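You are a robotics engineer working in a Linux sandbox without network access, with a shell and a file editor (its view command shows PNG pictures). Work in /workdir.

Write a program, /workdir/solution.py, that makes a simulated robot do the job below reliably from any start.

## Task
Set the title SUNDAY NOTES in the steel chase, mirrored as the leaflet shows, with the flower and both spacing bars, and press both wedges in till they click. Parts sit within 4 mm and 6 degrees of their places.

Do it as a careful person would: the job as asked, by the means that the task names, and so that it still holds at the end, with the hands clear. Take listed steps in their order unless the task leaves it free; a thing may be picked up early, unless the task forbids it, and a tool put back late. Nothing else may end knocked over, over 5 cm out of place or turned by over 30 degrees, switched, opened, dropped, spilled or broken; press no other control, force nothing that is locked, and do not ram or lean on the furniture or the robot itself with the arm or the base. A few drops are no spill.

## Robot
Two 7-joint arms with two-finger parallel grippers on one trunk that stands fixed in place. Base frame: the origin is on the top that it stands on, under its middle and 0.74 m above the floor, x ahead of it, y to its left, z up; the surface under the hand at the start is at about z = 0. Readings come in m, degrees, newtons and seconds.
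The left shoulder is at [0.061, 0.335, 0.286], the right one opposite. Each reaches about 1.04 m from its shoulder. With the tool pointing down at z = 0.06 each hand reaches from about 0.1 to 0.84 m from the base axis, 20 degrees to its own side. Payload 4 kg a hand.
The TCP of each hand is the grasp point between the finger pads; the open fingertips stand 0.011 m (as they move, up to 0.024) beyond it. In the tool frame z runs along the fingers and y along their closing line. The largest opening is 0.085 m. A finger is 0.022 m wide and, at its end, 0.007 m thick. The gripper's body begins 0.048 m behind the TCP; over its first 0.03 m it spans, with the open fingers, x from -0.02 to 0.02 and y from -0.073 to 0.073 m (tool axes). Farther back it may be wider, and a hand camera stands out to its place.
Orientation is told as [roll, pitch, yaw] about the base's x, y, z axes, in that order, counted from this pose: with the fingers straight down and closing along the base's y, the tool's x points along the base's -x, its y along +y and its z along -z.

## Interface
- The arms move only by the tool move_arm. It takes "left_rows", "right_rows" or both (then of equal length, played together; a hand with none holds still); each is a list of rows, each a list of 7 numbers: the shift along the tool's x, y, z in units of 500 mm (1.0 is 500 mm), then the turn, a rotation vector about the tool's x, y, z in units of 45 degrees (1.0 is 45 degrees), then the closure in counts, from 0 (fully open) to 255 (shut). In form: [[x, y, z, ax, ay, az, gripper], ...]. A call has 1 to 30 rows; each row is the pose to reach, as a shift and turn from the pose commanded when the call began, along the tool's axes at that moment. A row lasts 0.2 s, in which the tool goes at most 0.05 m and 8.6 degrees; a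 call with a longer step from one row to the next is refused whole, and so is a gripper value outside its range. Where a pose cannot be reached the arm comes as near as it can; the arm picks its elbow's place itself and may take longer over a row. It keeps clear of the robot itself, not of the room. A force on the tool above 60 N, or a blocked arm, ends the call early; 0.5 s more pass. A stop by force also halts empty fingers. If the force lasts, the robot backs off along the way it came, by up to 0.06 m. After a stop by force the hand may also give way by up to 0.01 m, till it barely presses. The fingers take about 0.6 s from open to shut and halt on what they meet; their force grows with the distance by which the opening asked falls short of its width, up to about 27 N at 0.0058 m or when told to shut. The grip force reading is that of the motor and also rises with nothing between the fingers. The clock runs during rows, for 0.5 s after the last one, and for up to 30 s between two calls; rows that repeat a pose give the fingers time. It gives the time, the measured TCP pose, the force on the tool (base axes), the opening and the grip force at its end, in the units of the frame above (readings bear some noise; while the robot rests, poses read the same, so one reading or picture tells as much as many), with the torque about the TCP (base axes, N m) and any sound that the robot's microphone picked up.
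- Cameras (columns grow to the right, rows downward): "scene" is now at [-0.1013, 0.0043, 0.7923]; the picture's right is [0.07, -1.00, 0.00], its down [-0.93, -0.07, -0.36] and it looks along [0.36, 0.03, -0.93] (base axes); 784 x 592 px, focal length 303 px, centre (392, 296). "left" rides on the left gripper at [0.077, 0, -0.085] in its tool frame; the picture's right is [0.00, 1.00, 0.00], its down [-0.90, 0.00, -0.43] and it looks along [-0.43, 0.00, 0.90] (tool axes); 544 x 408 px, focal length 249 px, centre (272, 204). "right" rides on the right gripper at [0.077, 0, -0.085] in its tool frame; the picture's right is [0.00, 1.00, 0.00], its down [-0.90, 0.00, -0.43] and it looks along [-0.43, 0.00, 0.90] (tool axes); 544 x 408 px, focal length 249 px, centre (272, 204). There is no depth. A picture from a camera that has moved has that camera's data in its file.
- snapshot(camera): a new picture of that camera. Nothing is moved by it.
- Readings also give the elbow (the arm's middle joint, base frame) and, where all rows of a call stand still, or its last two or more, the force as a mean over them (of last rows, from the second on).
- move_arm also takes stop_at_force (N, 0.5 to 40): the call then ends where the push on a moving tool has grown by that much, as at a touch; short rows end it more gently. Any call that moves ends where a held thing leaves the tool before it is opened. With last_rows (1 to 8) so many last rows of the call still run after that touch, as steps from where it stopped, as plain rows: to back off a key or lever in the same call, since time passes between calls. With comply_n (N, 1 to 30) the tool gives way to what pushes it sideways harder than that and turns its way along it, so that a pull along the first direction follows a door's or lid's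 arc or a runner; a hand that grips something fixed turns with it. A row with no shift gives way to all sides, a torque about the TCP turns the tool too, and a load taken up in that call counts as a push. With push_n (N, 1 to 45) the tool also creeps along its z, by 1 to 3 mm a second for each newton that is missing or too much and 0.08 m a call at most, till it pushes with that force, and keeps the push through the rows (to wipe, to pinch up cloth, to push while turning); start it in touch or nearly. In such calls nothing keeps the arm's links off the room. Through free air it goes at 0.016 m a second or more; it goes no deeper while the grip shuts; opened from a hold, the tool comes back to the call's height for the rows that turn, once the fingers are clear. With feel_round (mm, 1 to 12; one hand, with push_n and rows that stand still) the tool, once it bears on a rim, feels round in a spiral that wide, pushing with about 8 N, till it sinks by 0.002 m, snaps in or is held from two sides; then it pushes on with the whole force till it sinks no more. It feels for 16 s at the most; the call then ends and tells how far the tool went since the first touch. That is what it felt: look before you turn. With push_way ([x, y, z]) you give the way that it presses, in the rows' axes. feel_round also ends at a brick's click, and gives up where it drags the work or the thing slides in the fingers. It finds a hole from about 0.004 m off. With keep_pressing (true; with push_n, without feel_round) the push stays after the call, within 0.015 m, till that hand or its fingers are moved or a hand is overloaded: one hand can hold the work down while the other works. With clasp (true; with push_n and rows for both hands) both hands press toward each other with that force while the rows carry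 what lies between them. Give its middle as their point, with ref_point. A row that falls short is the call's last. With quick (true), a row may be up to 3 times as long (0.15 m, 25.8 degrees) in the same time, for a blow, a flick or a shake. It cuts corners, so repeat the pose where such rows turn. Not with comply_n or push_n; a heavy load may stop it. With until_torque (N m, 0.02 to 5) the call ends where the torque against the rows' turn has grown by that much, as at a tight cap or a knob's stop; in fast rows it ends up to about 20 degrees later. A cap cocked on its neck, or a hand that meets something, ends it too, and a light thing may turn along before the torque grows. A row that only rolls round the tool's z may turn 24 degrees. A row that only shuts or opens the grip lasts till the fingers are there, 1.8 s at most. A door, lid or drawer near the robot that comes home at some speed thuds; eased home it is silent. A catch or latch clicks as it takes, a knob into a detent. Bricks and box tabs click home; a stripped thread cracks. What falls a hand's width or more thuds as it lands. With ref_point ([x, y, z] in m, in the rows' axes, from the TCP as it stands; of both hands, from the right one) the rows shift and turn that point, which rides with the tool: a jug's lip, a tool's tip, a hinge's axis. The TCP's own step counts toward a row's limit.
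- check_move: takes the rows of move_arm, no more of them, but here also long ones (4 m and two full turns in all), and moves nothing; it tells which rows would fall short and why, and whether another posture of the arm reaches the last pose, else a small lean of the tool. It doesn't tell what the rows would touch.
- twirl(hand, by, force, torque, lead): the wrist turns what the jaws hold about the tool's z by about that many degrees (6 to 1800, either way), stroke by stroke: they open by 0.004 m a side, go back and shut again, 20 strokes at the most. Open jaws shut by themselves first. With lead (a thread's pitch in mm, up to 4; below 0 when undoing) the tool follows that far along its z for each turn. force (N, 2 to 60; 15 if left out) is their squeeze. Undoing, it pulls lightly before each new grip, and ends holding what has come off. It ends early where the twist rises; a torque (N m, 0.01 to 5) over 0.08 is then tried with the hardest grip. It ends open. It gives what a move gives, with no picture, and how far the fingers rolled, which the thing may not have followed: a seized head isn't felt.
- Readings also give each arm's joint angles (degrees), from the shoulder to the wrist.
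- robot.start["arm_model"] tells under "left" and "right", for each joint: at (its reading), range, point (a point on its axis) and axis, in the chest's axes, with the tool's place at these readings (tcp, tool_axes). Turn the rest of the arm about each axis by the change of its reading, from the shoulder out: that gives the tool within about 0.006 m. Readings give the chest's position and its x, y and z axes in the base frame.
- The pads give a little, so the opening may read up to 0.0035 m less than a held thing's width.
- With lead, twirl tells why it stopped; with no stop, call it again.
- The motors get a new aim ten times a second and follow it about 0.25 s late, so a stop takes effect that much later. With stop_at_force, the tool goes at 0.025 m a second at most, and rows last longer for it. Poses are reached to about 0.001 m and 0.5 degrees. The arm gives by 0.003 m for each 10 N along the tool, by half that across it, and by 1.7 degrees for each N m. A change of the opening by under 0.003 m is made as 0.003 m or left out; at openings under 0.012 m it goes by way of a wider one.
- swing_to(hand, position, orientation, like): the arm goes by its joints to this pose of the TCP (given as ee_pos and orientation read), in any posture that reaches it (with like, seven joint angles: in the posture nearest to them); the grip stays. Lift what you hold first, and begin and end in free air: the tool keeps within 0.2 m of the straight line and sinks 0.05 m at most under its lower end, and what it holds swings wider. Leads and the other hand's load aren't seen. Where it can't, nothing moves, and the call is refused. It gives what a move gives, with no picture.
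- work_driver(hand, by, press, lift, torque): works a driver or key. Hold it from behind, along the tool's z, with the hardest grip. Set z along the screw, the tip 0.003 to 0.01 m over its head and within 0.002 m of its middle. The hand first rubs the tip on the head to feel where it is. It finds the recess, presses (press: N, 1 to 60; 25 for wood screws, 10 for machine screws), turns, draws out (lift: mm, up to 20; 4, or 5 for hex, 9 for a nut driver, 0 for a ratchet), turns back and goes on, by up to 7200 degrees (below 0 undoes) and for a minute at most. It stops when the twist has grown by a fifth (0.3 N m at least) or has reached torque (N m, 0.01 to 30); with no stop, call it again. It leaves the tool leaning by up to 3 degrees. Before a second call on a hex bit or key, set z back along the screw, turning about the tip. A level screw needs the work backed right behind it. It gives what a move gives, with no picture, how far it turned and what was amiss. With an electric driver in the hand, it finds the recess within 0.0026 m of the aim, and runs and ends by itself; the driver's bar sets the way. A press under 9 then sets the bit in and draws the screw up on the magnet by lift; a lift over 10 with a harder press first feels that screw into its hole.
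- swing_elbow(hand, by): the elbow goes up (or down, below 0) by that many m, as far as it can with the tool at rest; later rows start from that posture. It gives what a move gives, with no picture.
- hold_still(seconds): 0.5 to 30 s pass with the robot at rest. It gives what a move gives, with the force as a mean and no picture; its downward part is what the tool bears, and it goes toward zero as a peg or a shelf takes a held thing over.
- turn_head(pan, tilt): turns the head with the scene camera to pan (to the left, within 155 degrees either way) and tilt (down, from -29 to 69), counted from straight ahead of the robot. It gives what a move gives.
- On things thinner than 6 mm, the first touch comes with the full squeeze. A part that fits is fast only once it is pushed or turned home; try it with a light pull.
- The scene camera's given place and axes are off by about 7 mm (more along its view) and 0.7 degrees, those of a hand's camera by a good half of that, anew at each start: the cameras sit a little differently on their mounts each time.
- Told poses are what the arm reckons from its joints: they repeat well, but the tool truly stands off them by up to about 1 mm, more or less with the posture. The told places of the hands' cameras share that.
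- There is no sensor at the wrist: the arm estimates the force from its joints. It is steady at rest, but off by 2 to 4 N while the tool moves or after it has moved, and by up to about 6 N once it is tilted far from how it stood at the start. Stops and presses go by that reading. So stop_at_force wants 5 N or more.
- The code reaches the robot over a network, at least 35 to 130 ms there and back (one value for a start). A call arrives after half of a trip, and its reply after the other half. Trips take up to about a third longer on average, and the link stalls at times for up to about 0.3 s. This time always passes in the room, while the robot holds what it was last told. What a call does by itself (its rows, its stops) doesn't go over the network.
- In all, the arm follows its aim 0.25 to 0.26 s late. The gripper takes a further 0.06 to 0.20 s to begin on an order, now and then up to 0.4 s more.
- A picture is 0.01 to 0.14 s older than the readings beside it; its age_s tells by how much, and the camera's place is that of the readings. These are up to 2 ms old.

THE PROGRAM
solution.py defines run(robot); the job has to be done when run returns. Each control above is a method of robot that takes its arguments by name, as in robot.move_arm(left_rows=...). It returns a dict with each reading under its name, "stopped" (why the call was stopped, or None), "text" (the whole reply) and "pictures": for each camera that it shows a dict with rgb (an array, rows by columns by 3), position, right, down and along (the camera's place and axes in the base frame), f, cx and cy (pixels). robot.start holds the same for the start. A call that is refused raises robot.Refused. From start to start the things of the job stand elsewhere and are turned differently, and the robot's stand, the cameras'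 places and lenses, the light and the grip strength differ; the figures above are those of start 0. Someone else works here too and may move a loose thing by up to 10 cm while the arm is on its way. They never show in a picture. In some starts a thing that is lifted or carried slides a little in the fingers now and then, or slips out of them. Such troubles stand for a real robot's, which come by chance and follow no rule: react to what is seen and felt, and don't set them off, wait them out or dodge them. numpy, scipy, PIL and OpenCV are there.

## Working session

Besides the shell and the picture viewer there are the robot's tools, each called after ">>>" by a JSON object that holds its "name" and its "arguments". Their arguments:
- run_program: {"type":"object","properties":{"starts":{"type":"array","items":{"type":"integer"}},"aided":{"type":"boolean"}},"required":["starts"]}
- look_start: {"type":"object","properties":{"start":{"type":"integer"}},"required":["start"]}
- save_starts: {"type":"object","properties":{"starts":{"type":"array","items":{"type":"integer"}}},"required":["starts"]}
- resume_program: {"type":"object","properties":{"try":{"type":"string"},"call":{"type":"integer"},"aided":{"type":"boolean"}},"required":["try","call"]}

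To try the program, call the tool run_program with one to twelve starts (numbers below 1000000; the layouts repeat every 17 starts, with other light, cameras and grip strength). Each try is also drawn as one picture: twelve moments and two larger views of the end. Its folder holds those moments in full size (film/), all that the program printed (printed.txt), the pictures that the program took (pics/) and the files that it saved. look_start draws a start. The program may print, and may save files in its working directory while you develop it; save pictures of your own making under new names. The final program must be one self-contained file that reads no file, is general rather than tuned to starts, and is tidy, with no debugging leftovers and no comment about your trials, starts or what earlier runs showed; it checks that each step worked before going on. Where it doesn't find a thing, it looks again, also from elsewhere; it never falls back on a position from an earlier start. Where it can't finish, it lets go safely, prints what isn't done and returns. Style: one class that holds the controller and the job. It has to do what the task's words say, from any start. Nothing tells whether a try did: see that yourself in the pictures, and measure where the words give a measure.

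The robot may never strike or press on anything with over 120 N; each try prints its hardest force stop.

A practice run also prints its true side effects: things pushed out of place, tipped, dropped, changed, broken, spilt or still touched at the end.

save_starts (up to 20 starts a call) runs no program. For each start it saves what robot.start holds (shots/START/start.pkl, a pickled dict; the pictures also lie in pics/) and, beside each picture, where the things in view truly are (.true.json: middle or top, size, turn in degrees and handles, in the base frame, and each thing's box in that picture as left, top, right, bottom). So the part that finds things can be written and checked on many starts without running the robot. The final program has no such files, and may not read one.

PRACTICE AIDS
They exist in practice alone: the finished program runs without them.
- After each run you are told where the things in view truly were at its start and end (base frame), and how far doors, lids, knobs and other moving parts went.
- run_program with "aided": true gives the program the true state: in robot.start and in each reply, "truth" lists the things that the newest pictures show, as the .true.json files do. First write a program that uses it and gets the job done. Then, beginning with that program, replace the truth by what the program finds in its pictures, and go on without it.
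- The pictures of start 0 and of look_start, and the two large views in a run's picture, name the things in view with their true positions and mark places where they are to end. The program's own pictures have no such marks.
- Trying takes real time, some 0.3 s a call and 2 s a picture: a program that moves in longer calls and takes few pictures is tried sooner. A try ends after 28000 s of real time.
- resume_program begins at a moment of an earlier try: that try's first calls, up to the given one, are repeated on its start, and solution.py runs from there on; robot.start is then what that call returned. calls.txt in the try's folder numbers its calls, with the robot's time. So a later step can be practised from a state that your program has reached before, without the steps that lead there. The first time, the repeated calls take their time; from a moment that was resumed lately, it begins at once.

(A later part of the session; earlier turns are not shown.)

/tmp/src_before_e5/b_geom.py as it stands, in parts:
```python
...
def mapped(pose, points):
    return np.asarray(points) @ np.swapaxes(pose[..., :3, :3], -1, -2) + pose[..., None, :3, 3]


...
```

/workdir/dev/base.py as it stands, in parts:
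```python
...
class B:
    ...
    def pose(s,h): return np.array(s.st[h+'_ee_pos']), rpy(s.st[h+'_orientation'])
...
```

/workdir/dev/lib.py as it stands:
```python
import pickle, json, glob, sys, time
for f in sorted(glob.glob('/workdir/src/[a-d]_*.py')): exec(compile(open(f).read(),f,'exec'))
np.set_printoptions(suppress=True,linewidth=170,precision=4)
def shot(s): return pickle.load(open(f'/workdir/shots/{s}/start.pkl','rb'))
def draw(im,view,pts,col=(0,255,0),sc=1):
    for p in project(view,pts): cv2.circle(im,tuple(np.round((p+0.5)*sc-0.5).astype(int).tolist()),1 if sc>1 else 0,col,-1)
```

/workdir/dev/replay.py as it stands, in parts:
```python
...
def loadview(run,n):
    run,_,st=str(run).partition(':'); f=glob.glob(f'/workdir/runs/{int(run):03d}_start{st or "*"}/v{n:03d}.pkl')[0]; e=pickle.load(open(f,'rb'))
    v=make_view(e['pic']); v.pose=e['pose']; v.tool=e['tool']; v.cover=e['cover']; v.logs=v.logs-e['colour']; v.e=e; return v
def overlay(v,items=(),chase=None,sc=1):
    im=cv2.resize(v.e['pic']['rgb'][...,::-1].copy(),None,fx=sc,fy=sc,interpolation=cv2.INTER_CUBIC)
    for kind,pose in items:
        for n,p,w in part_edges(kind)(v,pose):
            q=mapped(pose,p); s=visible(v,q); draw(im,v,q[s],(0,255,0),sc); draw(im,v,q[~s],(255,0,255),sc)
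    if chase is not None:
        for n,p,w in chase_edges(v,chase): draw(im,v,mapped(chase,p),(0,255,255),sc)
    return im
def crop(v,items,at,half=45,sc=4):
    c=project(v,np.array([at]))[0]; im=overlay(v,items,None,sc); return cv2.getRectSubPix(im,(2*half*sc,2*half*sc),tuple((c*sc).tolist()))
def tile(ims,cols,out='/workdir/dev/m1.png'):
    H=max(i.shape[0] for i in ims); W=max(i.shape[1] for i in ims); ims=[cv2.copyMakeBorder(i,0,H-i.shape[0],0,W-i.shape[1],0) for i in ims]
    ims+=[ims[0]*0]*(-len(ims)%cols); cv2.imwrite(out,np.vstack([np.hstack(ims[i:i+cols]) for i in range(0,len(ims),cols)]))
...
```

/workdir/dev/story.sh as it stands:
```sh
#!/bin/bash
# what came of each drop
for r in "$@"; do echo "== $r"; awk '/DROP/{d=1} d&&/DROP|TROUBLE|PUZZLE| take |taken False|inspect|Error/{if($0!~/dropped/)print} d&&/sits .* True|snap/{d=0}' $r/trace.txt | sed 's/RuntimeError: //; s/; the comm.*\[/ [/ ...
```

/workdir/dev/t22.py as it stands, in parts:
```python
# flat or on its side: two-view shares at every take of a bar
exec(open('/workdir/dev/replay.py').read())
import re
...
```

>>> {"name": "run_program", "arguments": {"starts": [18,20,27,31], "aided": true}}

```text
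start 18: the program ran to its end; ended at 595 s after 437 calls; force stops 0; side effects: none; picture: runs/023_start18/film.png
truly, at the start (base frame, m): letter s block middle [0.264, -0.196, 0.012], turned 20.0 degrees; letter u block middle [0.225, 0.171, 0.012], turned -74.0 degrees; letter n block middle [0.144, -0.181, 0.012], turned -118.0 degrees; letter d block middle [0.534, 0.401, 0.012], turned 100.0 degrees; letter a block middle [0.397, 0.183, 0.012], turned 122.0 degrees; letter y block middle [0.274, -0.288, 0.012], turned -33.0 degrees; spacing bar middle [0.462, 0.305, 0.007], turned -133.0 degrees; letter n block middle [0.149, 0.01, 0.012], turned 65.0 degrees; letter o block middle [0.312, -0.077, 0.014], turned 30.0 degrees; letter t block middle [0.435, 0.067, 0.012], turned 9.0 degrees; letter e block middle [0.325, 0.446, 0.014], turned -144.0 degrees; letter s block middle [0.152, 0.244, 0.012], turned -128.0 degrees; flower block middle [0.309, -0.353, 0.012], turned -7.0 degrees; spacing bar middle [0.45, -0.049, 0.007], turned 128.0 degrees; locking wedge middle [0.41, 0.126, 0.009], turned -76.0 degrees; locking wedge middle [0.488, 0.145, 0.009], turned 40.0 degrees
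truly, at the end (base frame, m): letter s block middle [0.264, -0.196, 0.012], turned 20.0 degrees; letter u block middle [0.339, 0.003, 0.016], turned -89.0 degrees; letter n block middle [0.144, -0.181, 0.012], turned -118.0 degrees; letter d block middle [0.339, 0.05, 0.016], turned -89.0 degrees; letter a block middle [0.339, 0.073, 0.016], turned -89.0 degrees; letter y block middle [0.339, 0.096, 0.016], turned -89.0 degrees; spacing bar middle [0.31, 0.05, 0.013], turned -91.0 degrees; letter n block middle [0.339, 0.027, 0.016], turned -89.0 degrees; letter o block middle [0.312, -0.077, 0.014], turned 30.0 degrees; letter t block middle [0.438, 0.068, 0.012], turned 17.0 degrees; letter e block middle [0.325, 0.446, 0.014], turned -144.0 degrees; letter s block middle [0.34, -0.018, 0.016], turned 90.0 degrees; flower block middle [0.309, -0.353, 0.012], turned -7.0 degrees; spacing bar middle [0.398, 0.106, 0.009], turned 112.0 degrees; locking wedge middle [0.426, 0.131, 0.009], turned -34.0 degrees; locking wedge middle [0.488, 0.145, 0.009], turned 40.0 degrees
Trouble: the bar does not sit in its place
Trouble: no hand can take the bar
Trouble: no hand can take the bar
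Trouble: no hand can take the bar
Trouble: no hand can take the bar
Trouble: no hand can take the bar
Trouble: no hand can take the bar
Trouble: no hand can take the bar
Trouble: no hand can take the bar
Trouble: no hand can take the bar
Trouble: no hand can take the bar
Trouble: no hand can take the bar
Trouble: no hand can take the bar
Trouble: no hand can take the bar
Trouble: no hand can take the bar
Trouble: no hand can take the bar
Not set: spacing bar, N, O, T, E, S, flower, spacing bar, wedge, wedge
truth of 6 worst mm/yaw/tilt [1.5 1.  0. ] clicks 0
seated 6 time  595 pictures 93 cpu 99

start 20: the program ran to its end; ended at 1190 s after 884 calls; force stops 0; side effects: none; picture: runs/023_start20/film.png
truly, at the start (base frame, m): letter s block middle [0.5, -0.325, 0.012], turned -124.0 degrees; letter u block middle [0.168, 0.219, 0.015], turned 79.0 degrees; letter d block middle [0.171, 0.114, 0.012], turned -81.0 degrees; letter a block middle [0.341, 0.07, 0.012], turned 69.0 degrees; letter y block middle [0.289, -0.232, 0.017], turned -58.0 degrees; spacing bar middle [0.454, 0.316, 0.007], turned 61.0 degrees; letter n block middle [0.459, -0.005, 0.012], turned -130.0 degrees; letter o block middle [0.464, -0.445, 0.012], turned -134.0 degrees; letter t block middle [0.327, -0.009, 0.016], turned -25.0 degrees; letter e block middle [0.416, 0.054, 0.012], turned 50.0 degrees; letter s block middle [0.495, 0.188, 0.012], turned 41.0 degrees; flower block middle [0.394, -0.401, 0.015], turned 99.0 degrees; spacing bar middle [0.459, -0.142, 0.007], turned -58.0 degrees; locking wedge middle [0.442, 0.114, 0.009], turned 79.0 degrees; locking wedge middle [0.198, -0.211, 0.009], turned -103.0 degrees; leaflet middle [0.641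, -0.077, 0.133], turned -86.0 degrees
truly, at the end (base frame, m): letter s block middle [0.289, -0.028, 0.016], turned -90.0 degrees; letter u block middle [0.34, -0.097, 0.016], turned -90.0 degrees; letter n block middle [0.29, -0.115, 0.016], turned -90.0 degrees; letter d block middle [0.339, -0.05, 0.016], turned -90.0 degrees; letter a block middle [0.339, -0.028, 0.016], turned -90.0 degrees; letter y block middle [0.339, -0.004, 0.016], turned -90.0 degrees; spacing bar middle [0.264, -0.05, 0.011], turned 90.0 degrees; letter n block middle [0.339, -0.073, 0.016], turned -90.0 degrees; letter o block middle [0.289, -0.091, 0.016], turned -90.0 degrees; letter t block middle [0.289, -0.068, 0.016], turned -90.0 degrees; letter e block middle [0.289, -0.047, 0.016], turned -90.0 degrees; letter s block middle [0.34, -0.118, 0.016], turned 90.0 degrees; flower block middle [0.289, -0.005, 0.016], turned 90.0 degrees; spacing bar middle [0.314, -0.05, 0.011], turned -90.0 degrees; locking wedge middle [0.289, 0.018, 0.021], turned 90.0 degrees; locking wedge middle [0.339, 0.018, 0.021], turned -90.0 degrees
Trouble: the U is not in the right hand
Trouble: stopped in row 14 (right hand): the held thing left the tool; the commanded pose is now the measured one
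Trouble: the arm fell short
Trouble: stopped in row 5 (right hand): the force on the tool changed by as much as was asked; the commanded pose now lies on the row's line, as far along as the tool got
Trouble: the wedge does not click
The title is set, and both wedges have clicked.
truth of 16 worst mm/yaw/tilt [  1.8   0.2 180. ] clicks 2
seated 16 time 1190 pictures 168 cpu 101

start 27: the program ran to its end; ended at 1414 s after 993 calls; force stops 0; side effects: none; picture: runs/023_start27/film.png
truly, at the start (base frame, m): letter s block middle [0.149, -0.142, 0.012], turned -26.0 degrees; letter u block middle [0.118, 0.257, 0.012], turned 32.0 degrees; letter n block middle [0.174, 0.077, 0.012], turned -7.0 degrees; letter d block middle [0.476, 0.138, 0.012], turned 57.0 degrees; letter a block middle [0.39, 0.379, 0.016], turned 138.0 degrees; letter y block middle [0.432, -0.136, 0.012], turned -82.0 degrees; spacing bar middle [0.416, 0.245, 0.007], turned -87.0 degrees; letter n block middle [0.423, 0.102, 0.012], turned 173.0 degrees; letter o block middle [0.294, -0.335, 0.017], turned -89.0 degrees; letter t block middle [0.5, -0.138, 0.012], turned -66.0 degrees; letter e block middle [0.32, 0.357, 0.017], turned 127.0 degrees; letter s block middle [0.354, -0.118, 0.012], turned 36.0 degrees; flower block middle [0.173, -0.015, 0.012], turned 84.0 degrees; spacing bar middle [0.522, -0.267, 0.007], turned 140.0 degrees; locking wedge middle [0.519, 0.277, 0.009], turned -144.0 degrees; locking wedge middle [0.443, 0.019, 0.009], turned -18.0 degrees
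truly, at the end (base frame, m): letter s block middle [0.29, 0.022, 0.016], turned 90.0 degrees; letter u block middle [0.34, -0.047, 0.016], turned -90.0 degrees; letter n block middle [0.34, -0.023, 0.016], turned -90.0 degrees; letter d block middle [0.34, 0.0, 0.016], turned -90.0 degrees; letter a block middle [0.34, 0.023, 0.016], turned -90.0 degrees; letter y block middle [0.34, 0.046, 0.016], turned -90.0 degrees; spacing bar middle [0.315, 0.0, 0.011], turned -90.0 degrees; letter n block middle [0.29, -0.065, 0.016], turned -90.0 degrees; letter o block middle [0.29, -0.041, 0.016], turned 90.0 degrees; letter t block middle [0.29, -0.018, 0.016], turned -90.0 degrees; letter e block middle [0.29, 0.003, 0.016], turned -90.0 degrees; letter s block middle [0.34, -0.068, 0.016], turned 90.0 degrees; flower block middle [0.29, 0.045, 0.016], turned 90.0 degrees; spacing bar middle [0.264, 0.0, 0.011], turned 90.0 degrees; locking wedge middle [0.289, 0.068, 0.021], turned -89.0 degrees; locking wedge middle [0.339, 0.068, 0.021], turned 89.0 degrees
Trouble: the arm fell short
Trouble: the arm fell short
Trouble: the block is not in the left hand
Trouble: stopped in row 2 (left hand): the held thing left the tool; the commanded pose is now the measured one
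The title is set, and both wedges have clicked.
truth of 16 worst mm/yaw/tilt [1.6 1.1 0. ] clicks 2
seated 16 time 1414 pictures 179 cpu 136

start 31: the program ran to its end; ended at 695 s after 449 calls; force stops 0; side effects: none; picture: runs/023_start31/film.png
truly, at the start (base frame, m): letter s block middle [0.548, -0.07, 0.012], turned -100.0 degrees; letter u block middle [0.687, 0.239, 0.012], turned 116.0 degrees; letter n block middle [0.466, 0.001, 0.012], turned 1.0 degrees; letter d block middle [0.652, -0.064, 0.012], turned -75.0 degrees; letter a block middle [0.617, -0.137, 0.012], turned 26.0 degrees; letter y block middle [0.637, 0.048, 0.016], turned -19.0 degrees; spacing bar middle [0.841, 0.291, 0.007], turned 132.0 degrees; letter n block middle [0.964, -0.136, 0.012], turned -29.0 degrees; letter o block middle [0.533, -0.15, 0.012], turned 26.0 degrees; letter t block middle [0.618, 0.171, 0.012], turned -82.0 degrees; letter e block middle [0.579, 0.042, 0.016], turned 29.0 degrees; letter s block middle [0.819, -0.201, 0.012], turned 68.0 degrees; flower block middle [0.224, 0.219, 0.012], turned 14.0 degrees; spacing bar middle [0.34, -0.103, 0.007], turned 35.0 degrees; locking wedge middle [0.455, -0.081, 0.009], turned -91.0 degrees; locking wedge middle [0.713, -0.026, 0.009], turned 151.0 degrees
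truly, at the end (base frame, m): letter s block middle [0.532, 0.01, 0.016], turned 180.0 degrees; letter u block middle [0.553, 0.011, 0.016], turned 180.0 degrees; letter n block middle [0.577, 0.011, 0.016], turned -180.0 degrees; letter d block middle [0.6, 0.011, 0.016], turned 180.0 degrees; letter a block middle [0.55, -0.034, 0.019], turned 173.0 degrees; letter y block middle [0.425, 0.151, 0.012], turned -31.0 degrees; spacing bar middle [0.841, 0.291, 0.007], turned 132.0 degrees; letter n block middle [0.964, -0.136, 0.012], turned -29.0 degrees; letter o block middle [0.533, -0.15, 0.012], turned 26.0 degrees; letter t block middle [0.618, 0.171, 0.012], turned -82.0 degrees; letter e block middle [0.388, 0.045, 0.017], turned 30.0 degrees; letter s block middle [0.819, -0.201, 0.012], turned 68.0 degrees; flower block middle [0.224, 0.219, 0.012], turned 14.0 degrees; spacing bar middle [0.34, -0.103, 0.007], turned 35.0 degrees; locking wedge middle [0.455, -0.081, 0.009], turned -91.0 degrees; locking wedge middle [0.713, -0.026, 0.009], turned 151.0 degrees
Trouble: the U is not in the left hand
Trouble: the arm fell short
Trouble: the arm fell short
Trouble: the A is nowhere to be seen
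Trouble: the arm fell short
Trouble: the A is nowhere to be seen
Not set: A, Y, spacing bar, N, O, T, E, S, flower, spacing bar, wedge, wedge
truth of 4 worst mm/yaw/tilt [2.  0.1 0. ] clicks 0
seated 4 time  695 pictures 104 cpu 97
```

```bash
cd /workdir && N=48 dev/story.sh runs/023_start18 runs/023_start31; N=200 dev/story.sh runs/023_start20 runs/023_start27 | grep -v 'take . .*SET'
```

```text
== runs/023_start18
 104 DROP N from [14.4 3.5 57.7] to (([13.7, 1. , 16.2]), 'tilt 0')
 114 take N right [14. 0.7 13.2] SET lean 0
 199 DROP A from [-35.8 32.1 57.5] to (([-37.9, 22.1, 16. ]), 'tilt 0')
 208 take A left [-37.3 21.1 15.6] SET lean 0
 248 DROP Y from [-51.4 30.8 56.7] to (([-41.6, -1.1, 19.2]), 'tilt 90')
 258 take block left [-39. -0.2 20. ] ROLL lean 35
 286 inspect v43 5 -> 5 [] 
 304 take block left [141.4 69.3 11.5] ROLL lean 35
 333 take block left [139.8 73. 11.2] ROLL lean 35
 358 take Y left [139.6 71.1 11.9] SET lean 0
 400 DROP bar from [-25.2 28.5 52.4] to (([-56.7, 93.8, 8.4]), 'tilt 90')
 411 inspect v61 6 -> 6 [] 
 416 take bar left [-55.9 94.3 7.2] SET lean 0
 417 taken False v63 [398.5 105.1 8.1] tilt 0.0 width 34.0
 421 take bar left [-255.6 157.1 6.8] SET lean 0
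 447 TROUBLE the bar does not sit in its place ['advance', 'set_part']
 452 TROUBLE no hand can take the bar ['advance']
 466 take bar left [2.6 5.6 8.4] SET lean 20
 468 taken False v72 [309.7 46.7 8.8] tilt 0.0 width 34.4
 479 take bar left [1.6 5.6 8.6] SET lean 20
 480 taken False v75 [309.7 47.8 9. ] tilt 0.0 width 33.6
 485 TROUBLE no hand can take the bar ['advance']
 503 take bar right [2.4 5.6 8.4] SET lean 20
 505 taken False v79 [309.8 47. 8.8] tilt 0.0 width 34.4
 509 TROUBLE no hand can take the bar ['advance']
 515 TROUBLE no hand can take the bar ['advance']
 522 TROUBLE no hand can take the bar ['advance']
 528 TROUBLE no hand can take the bar ['advance']
 534 TROUBLE no hand can take the bar ['advance']
 540 TROUBLE no hand can take the bar ['advance']
 546 TROUBLE no hand can take the bar ['advance']
 552 TROUBLE no hand can take the bar ['advance']
 558 TROUBLE no hand can take the bar ['advance']
 564 TROUBLE no hand can take the bar ['advance']
 570 TROUBLE no hand can take the bar ['advance']
 576 TROUBLE no hand can take the bar ['advance']
 583 TROUBLE no hand can take the bar ['advance']
 589 inspect v93 6 -> 6 [] 
== runs/023_start31
 121 DROP U from [43.9 35.5 16.4] to (([40.8, 33.9, 16.7]), 'tilt 0')
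 121 TROUBLE the U is not in the left hand ['advance', 'set_part', 'guide', 'check_grip']
 130 take U left [41.1 34.4 15.1] SET lean 0
 218 DROP A from [-3.6 41.2 57.7] to (([49.9, 78.9, 19.2]), 'tilt 45')
 234 PUZZLE v35 block True [47.5 78.1 19.1] [0.35, 0.39, 0.85]
 239 take block left [47.5 78.1 19.1] MOVE lean 23
 244 TROUBLE the arm fell short ['advance', 'take', 'take', 'take', 'go']
 252 PUZZLE v39 block True [49.3 78. 18.3] [0.04, -0.68, 0.73]
 258 take block left [49.3 78. 18.3] MOVE lean 13
 258 taken False v40 [551.7 -35.7 12.5] tilt 19.9 width 38.0
 263 take A left [48.1 80.6 12.7] SET lean 20
 265 TROUBLE the arm fell short ['advance', 'take', 'take', 'take', 'go']
 273 inspect v43 4 -> 4 [] 
 446 TROUBLE the A is nowhere to be seen ['advance', 'choose']
 490 take A left [48.3 82.8 13.1] SET lean 8
 492 taken False v76 [551.9 -38. 13.2] tilt 8.5 width 48.1
 522 take A left [52. 85.2 12.8] MOVE lean 0
 526 TROUBLE the arm fell short ['advance', 'take', 'take', 'take', 'go']
 532 inspect v83 4 -> 4 [] 
 684 TROUBLE the A is nowhere to be seen ['advance', 'choose']
 691 inspect v104 4 -> 4 [] 
== runs/023_start20
 120 DROP U from [43.8 35.5 16.4] to (([42.6, 33.3, 16. ]), 'tilt 0')
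 120 TROUBLE the U is not in the right hand ['advance', 'set_part', 'guide', 'check_grip']
 361 DROP N from [ 79.7 -22.7 57.3] to (([ 49.4, -20.2, 15.8]), 'tilt 90')
 373 take block left [ 49.9 -20. 17.4] MOVE lean 15
 392 inspect v54 7 -> 7 [] 
 412 take block right [ 34.4 -139.8 12.5] ROLL lean 35
 522 DROP T from [ 13.1 -19.3 57.4] to (([ 6.7, -20.3, 15.9]), 'tilt 0')
 576 DROP E from [-58.3 -25.6 56.9] to (([-61.2, -18.8, 15.4]), 'tilt 0')
 688 DROP bar from [-35.9 -1. 53.1] to (([-78.1, 20.4, 27. ]), 'tilt 165')
 705 PUZZLE v101 bar True [-78.3 21. 19.4] [0.18, -0.06, 0.98]
 712 take bar right [-78.3 21. 19.4] SET lean 11
 733 TROUBLE the arm fell short ['advance', 'set_part', 'lay_bar', 'guide']
 754 inspect v107 13 -> 12 [] 
 774 TROUBLE stopped in row 5 (right hand): the force on the tool changed by as much as w ['advance', 'set_part', 'guide']
 794 inspect v114 12 -> 11 [] 
 833 DROP * from [-86.7 -26.2 57. ] to (([-88.6, -29.9, 27.5]), 'tilt 0')
 975 DROP wedge from [-67.7 34.8 62.6] to (([-66.4, 34.2, 29.6]), 'tilt 42')
 986 PUZZLE v142 wedge True [-65.9 35.1 29.1] [-0.69, 0.03, 0.72]
 991 take wedge left [-65.9 35.1 29.1] SET lean 44
 991 taken False v143 [339.8 17.1 29.7] tilt 0.0 width 46.5
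 994 take wedge left [-66.4 35. 29.3] SET lean 0
1032 TROUBLE the wedge does not click ['advance', 'set_part', 'drive_in']
1042 PUZZLE v149 wedge True [-65.7 35.9 29.1] [0.72, -0.03, 0.7]
1052 take wedge left [-65.7 35.9 29.1] ROLL lean 9
1055 taken False v151 [341.3 16.3 29.5] tilt 44.2 width 45.9
1062 PUZZLE v153 wedge True [-65.5 35.4 28.4] [0.68, -0.02, 0.74]
1067 take wedge left [-65.5 35.4 28.4] SET lean 43
1140 DROP wedge from [-121.9 10.2 62.6] to (([-126.3, 9.8, 16.6]), 'tilt 0')
1149 inspect v164 15 -> 15 [] 
1154 take wedge left [-126.5 9.7 16.1] SET lean 0
== runs/023_start27
 44 DROP S from [117.3 49.9 40.9] to (([116.9, 44.3, 11.1]), 'tilt 0')
 46 inspect v5 0 -> 0 [] 
 78 TROUBLE the arm fell short ['advance', 'set_part', 'guide']
 88 inspect v9 0 -> 0 [] 
 192 DROP N from [14.7 4. 57.1] to (([13.6, -5.1, 15.6]), 'tilt 0')
 285 DROP A from [-85.5 40.5 57.7] to (([-155.1, 75.9, 17.6]), 'tilt 97')
 294 inspect v39 4 -> 4 [] 
 319 take block right [-155.3 79.3 14. ] ROLL lean 35
 321 taken False v44 [384.2 154.8 14.6] tilt 0.0 width 48.5
 329 PUZZLE v46 block True [-155. 76. 20.3] [0.14, 0.98, 0.16]
 341 take block left [-155. 76. 20.3] ROLL lean 27
 371 take block left [-140.7 69.5 13.8] ROLL lean 35
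 399 take block left [-140.2 69.3 11.5] ROLL lean 35
 458 DROP Y from [-47.6 75.5 56.9] to (([-49.8, 147. , 11.4]), 'tilt 90')
 469 inspect v63 5 -> 5 [] 
 479 take block left [-46.9 150. 13.3] MOVE lean 0
 479 taken False v65 [449.2 47.5 19.5] tilt 0.0 width 39.3
 488 take block left [-48. 145.2 18.9] MOVE lean 0
 493 TROUBLE the arm fell short ['advance', 'take', 'take', 'take', 'go']
 501 PUZZLE v69 block True [-48.6 147.8 17.1] [0.91, 0.11, 0.39]
 510 take block left [-48.6 147.8 17.1] ROLL lean 13
 516 TROUBLE the block is not in the left hand ['advance', 'take', 'take', 'take', 'check_grip']
 522 inspect v72 5 -> 5 [] 
 537 take block left [-55.4 154.8 9.9] MOVE lean 6
 563 take block left [139.8 71.3 12.2] ROLL lean 35
 599 take block right [140.4 70.6 13.8] ROLL lean 35
 626 take block right [138.2 70.2 11. ] ROLL lean 35
 698 DROP bar from [-59.4 -19.7 52.4] to (([-65.8, -25.4, 22.4]), 'tilt 0')
 710 take bar right [-66.1 -21. 11. ] SET lean 1
 792 DROP O from [ 48.1 -36. 56.7] to (([ 54.7, -47.1, 26.2]), 'tilt 16')
 814 TROUBLE stopped in row 2 (left hand): the held thing left the tool ['advance', 'take', 'take', 'take', 'go']
 824 inspect v109 8 -> 8 [] 
 833 take block left [ 80. -87.6 17.7] ROLL lean 35
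 872 take block right [140. 69.7 11.4] ROLL lean 35
 899 take block right [136.4 67.9 12.1] ROLL lean 35
1052 DROP * from [-33.3 -56.2 57.2] to (([-29.6, -63.2, 27.7]), 'tilt 0')
1109 DROP bar from [-25.5 -2.2 52.9] to (([-41.5, 6.7, 28.8]), 'tilt 40')
1120 PUZZLE v148 bar True [-40.7 6.6 28.7] [-0.0, 0.71, 0.71]
1126 take bar left [-40.7 6.6 28.7] SET lean 45
1213 DROP wedge from [-39.5 49. 62.7] to (([ 2.5, 99.7, 14.7]), 'tilt 90')
1222 inspect v159 14 -> 14 [] 
1238 take wedge right [ 3.7 99. 15.3] ROLL lean 35
1263 take wedge right [-35. 140. 17.] SET lean 0
1331 DROP wedge from [-79.9 -4.4 62.6] to (([-82.9, -4.2, 32.6]), 'tilt 0')
1349 take wedge left [-80.3 -3.9 20.9] MOVE lean 0
1370 inspect v175 15 -> 15 [] 
1374 take wedge left [139.2 71.1 17.1] SET lean 0
```

```bash
cd /workdir && cat > dev/cr.py <<'EOF'
# cr.py RUN:START,x,y,v,v,... ... : crops with the parts as believed after each picture
exec(open('/workdir/dev/replay.py').read())
ims=[]
for a in sys.argv[1:]:
    run,x,y,*ns=a.split(',')
    for n in map(int,ns):
        v=loadview(run,n); P=mapped(v.e['chase'],[(float(x)/1e3,float(y)/1e3,0.015)])[0]
        try: parts=loadview(run,n+1).e['parts']
        except IndexError: parts=[]
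        parts=[p for p in parts if norm(p.pose[:3,3]-P)<0.05]; bar=any(p.kind=='bar' for p in parts)
        im=crop(v,[(p.kind,p.pose) for p in parts],P,*([132,1] if bar else [44,3])); im=np.uint8(255*(im/255)**0.8)
        cv2.putText(im,'%s v%d %s'%(run,n,' '.join(p.kind+'?'*(not p.sure) for p in parts)),(3,14),0,0.5,(0,255,255)); ims.append(im)
tile(ims,6)
EOF
python dev/cr.py 23:31,50,79,33,34,35,36,37,38,39,40,41,42,74,75 23:27,-50,147,62,64,65,66,67,68 23:27,-155,76,40,41,42,43,44,45; sed -n '/ 416 take bar/,/ 468 /p' runs/023_start18/trace.txt | cut -c1-150
```

```text
 416 take bar left [-55.9  94.3   7.2] SET lean 0 cost 1.2
 416   v62: wedge wedge * E T O N S bar bar
 417   taken False v63 [398.5 105.1   8.1] tilt 0.0 width 34.0
 421 take bar left [-255.6  157.1    6.8] SET lean 0 cost 0.8
 421   v64: wedge wedge * E T O N S bar bar?
 428   taken True v65 [461.  303.6   8.2] tilt 0.0 width 18.0
 432   v66 load moved [-0.5  0.  -3. ] [-0.   2.3  0.1]
 432   v66 chase [0.1 0.6 0.1] -0.01
 433     at [-4.5 -3.9 26.4] [ 0.1 -0.   0.2] force [ 1.6 -0.8 -1.6]
 435     at [-5.  -3.6 18.9] [ 0.2 -0.2  0.2] force [-1.8 -1.7  6.1]
 435     at [-4.5 -3.1 18.3] [ 0.1 -0.1 -0. ] force [-0.8 -3.6  5.8]
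 437     felt [-4.1  2.1 18.5] 0.37 force [-1.8 -3.1  6.9]
 438     at [-4.   2.  18.5] [ 0.2 -0.2  0.5] force [-1.5 -1.   6. ]
 439     at [-4.1  2.3 11.6] [0.4 5.6 0.5] force [-2.4  0.7  9.4]
 439     at [-3.5  2.4 10.7] [0.4 5.8 0.6] force [-4.6 -0.2  9.9]
 441     felt [ 2.5  0.5 10.6] 0.21 force [-6.4 -1.8 10.8]
 443     at [2.  1.9 7.2] [0.1 2.2 0.4] force [-3.4  1.7  9.4]
 446   let go [2.  1.9 7.2] [0.1 2.2 0.4] force [-3.4  1.7  9.4]
 447   v67 sits bar False
 447 TROUBLE RuntimeError: the bar does not sit in its place ['advance', 'set_part']
 447 examine bar [ 2.  11.6 18.2] 0
 452   v68: wedge wedge * E T O N S bar? bar
 452 TROUBLE RuntimeError: no hand can take the bar ['advance']
 456 examine bar [-6.2  5.6  8.2] 0
 459   v69: wedge wedge * E T O N S bar? bar
 459 examine bar [-88.8  80.7   7.5] 0
 462   v70: wedge wedge * E T O N S bar? bar
 466 take bar left [2.6 5.6 8.4] SET lean 20 cost 1.8
 466   v71: wedge wedge * E T O N S bar bar
 468   taken False v72 [309.7  46.7   8.8] tilt 0.0 width 34.4
```

View /workdir/dev/m1.png

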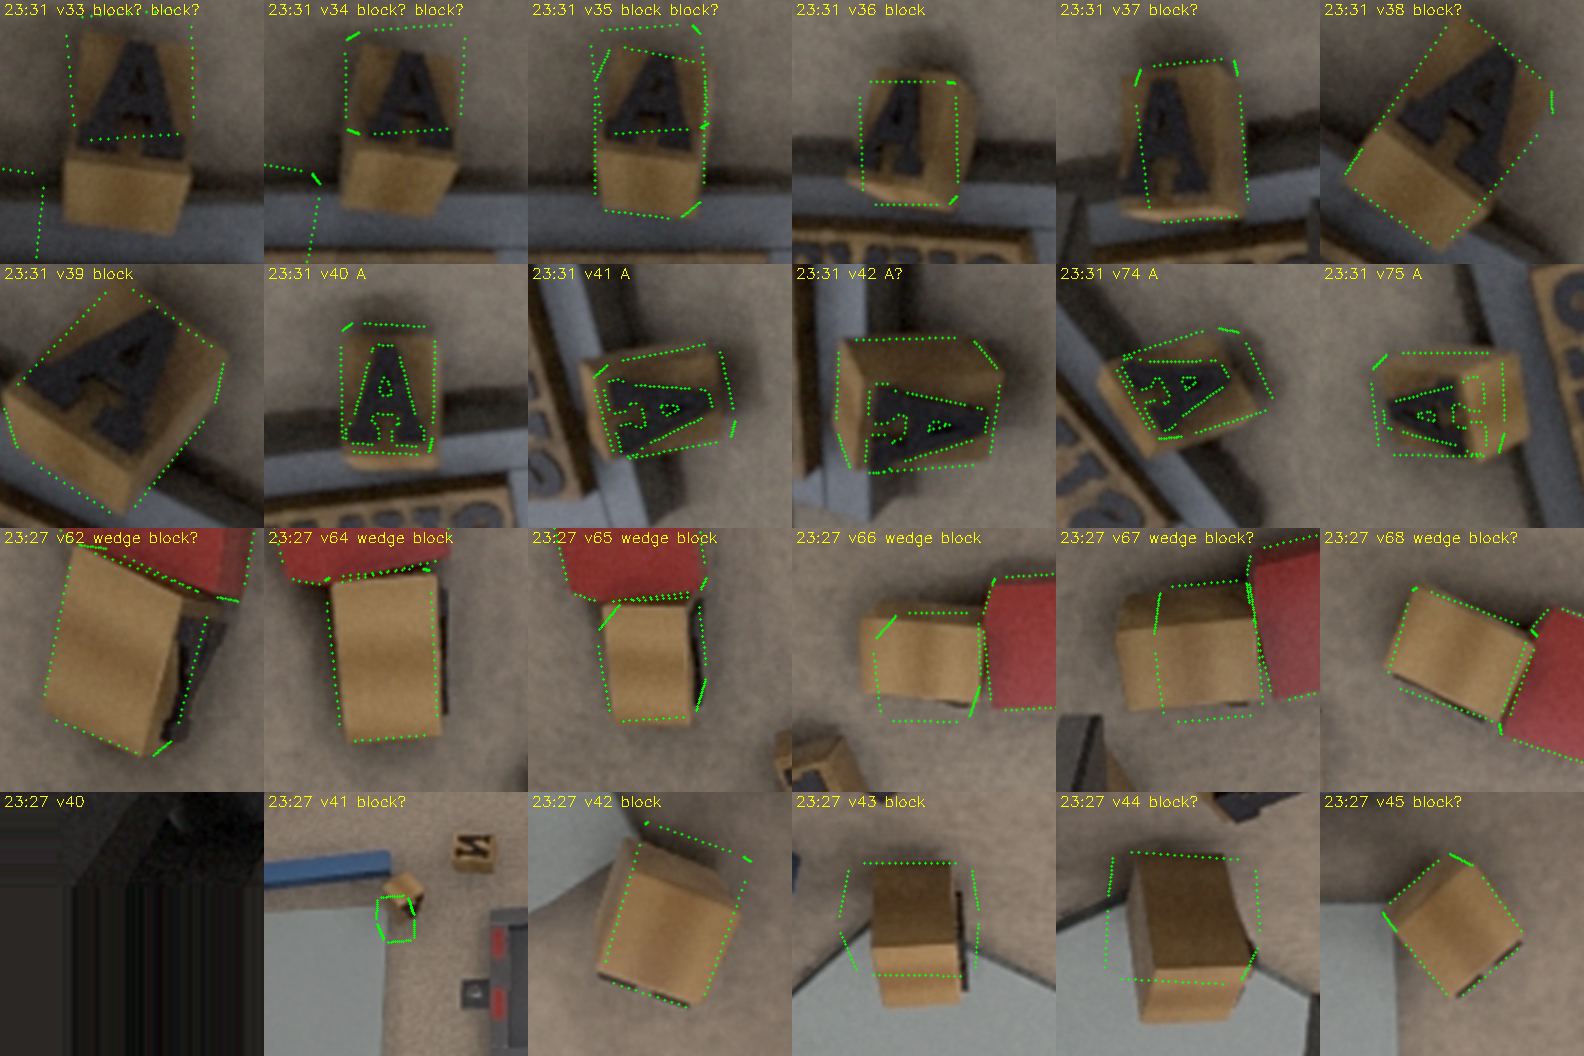

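```bash
cd /workdir && python dev/replay.py 23:18 61 64 65 66 67 68
```

```text
(no output)
```

View /workdir/dev/m1.png

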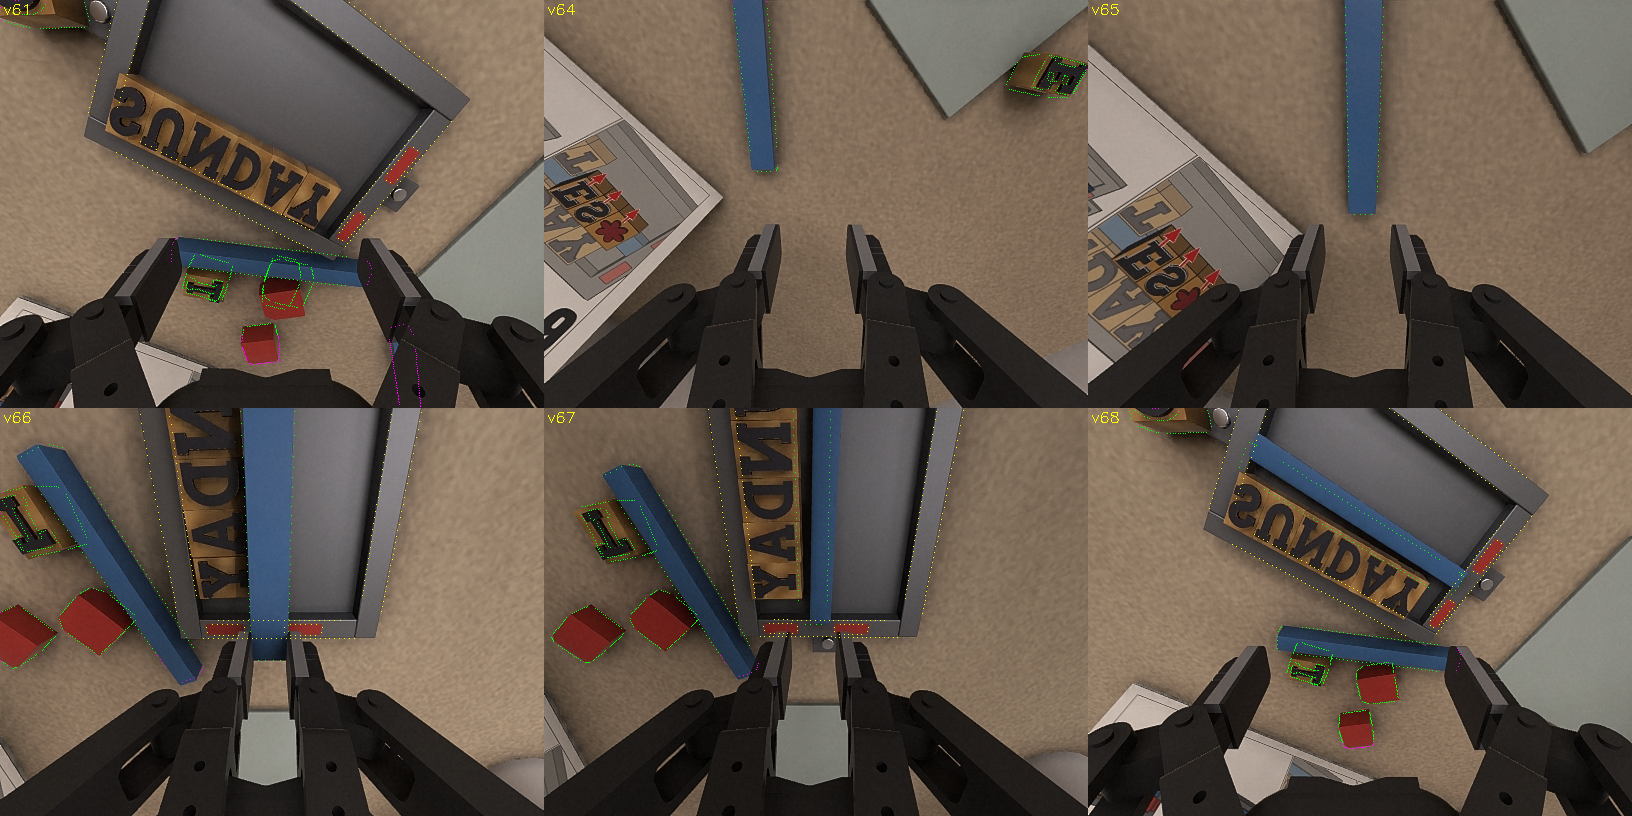

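```bash
cd /workdir && cat > /tmp/t.py <<'EOF'
exec(open('/workdir/dev/replay.py').read())
ims=[]
for run,n in (('23:18',66),('22:16',79),('22:13',36),('22:13',40),('22:15',0),('22:10',0)):
    if not n:
        import re; T=open(glob.glob('/workdir/runs/022_start'+run[3:])[0]+'/trace.txt').read(); n=int(re.search(r'take bar.*?v(\d+) load moved',T,re.S).group(1))
    v=loadview(run,n); l=v.e['load'][v.e['camera']]; print(run,n,l.pose[:3].round(4).tolist())
    im=overlay(v,[],None,4)[4*190:4*290,4*210:4*334]; im=np.uint8(255*(im/255)**0.5); ims.append(im)
tile(ims,3)
EOF
python /tmp/t.py; grep -h -A9 'load moved.*' runs/022_start16/trace.txt | grep -A9 'v79 load' | cut -c1-120; sed -n 1,400p runs/023_start18/calls.txt | sed -n '325,350p' | cut -c1-200
```

```text
23:18 66 [[1.0, -0.0, 0.0017, 0.0732], [-0.0, -1.0, 0.0, -0.0], [0.0017, -0.0, -1.0, 0.0239]]
22:16 79 [[1.0, -0.0, 0.0017, 0.0731], [0.0, -1.0, 0.0, -0.0], [0.0017, -0.0, -1.0, 0.0235]]
22:13 36 [[-1.0, -0.0, -0.0007, -0.0732], [-0.0, 1.0, -0.0, -0.0], [0.0007, 0.0, -1.0, 0.0237]]
22:13 40 [[-1.0, 0.0, 0.0017, -0.0733], [0.0, 1.0, -0.0, -0.0], [-0.0017, 0.0, -1.0, 0.0235]]
22:15 39 [[-1.0, 0.0, -0.0035, -0.0734], [-0.0, 1.0, 0.0, 0.0], [0.0035, 0.0, -1.0, 0.0237]]
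22:10 41 [[1.0, 0.0, -0.0035, 0.0737], [-0.0, -1.0, -0.0, 0.0], [-0.0035, -0.0, -1.0, 0.0238]]
 574   v79 load moved [ 0.1  0.  -3.2] [-0.   2.4 -0. ]
 574   v79 chase [ 0.2  1.  -0.8] 0.05
 576     at [-3.7 -4.6 25.9] [ 0.1  0.1 -0.1] force [-1.3  1.8 -2.9]
 577     at [-3.7 -4.5 15.9] [0.1 0.1 0. ] force [-0.3  0.9 -2.6]
 578     at [-4.  -2.3 15.5] [ 0.1  0.1 -0.1] force [-0.   1.8 -2.7]
 580     felt [-4.1  0.3 16.1] 0.20 force [-0.5 -2.2 -1.4]
 581     at [-3.6 -0.1 16. ] [0.1 0.1 0.4] force [ 0.2  1.2 -1.7]
 581     at [-4.3 -0.2  8. ] [-0.   6.1  0.4] force [-2.1  1.5 -1.3]
 582     at [-1.8 -0.1  7.4] [0.1 5.6 0.3] force [-1.2  1.  -0.2]
 584     felt [ 1.9 -0.1  8.2] 0.32 force [-6.4  2.3 -1. ]
325 431.6 s move_arm
326 431.7 s snapshot
327 433.2 s move_arm
328 434.6 s move_arm
329 435.4 s move_arm
330 437.0 s move_arm
331 437.8 s move_arm
332 438.6 s move_arm
333 439.4 s move_arm
334 441.4 s move_arm
335 442.8 s move_arm
336 444.8 s move_arm
337 445.8 s move_arm
338 446.6 s move_arm
339 446.6 s snapshot
340 447.4 s move_arm
341 448.0 s check_move
342 451.8 s move_arm
343 451.9 s snapshot
344 456.3 s move_arm
345 456.9 s check_move
346 459.1 s move_arm
347 459.1 s snapshot
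348 460.2 s check_move
349 462.4 s move_arm
350 462.5 s snapshot
```

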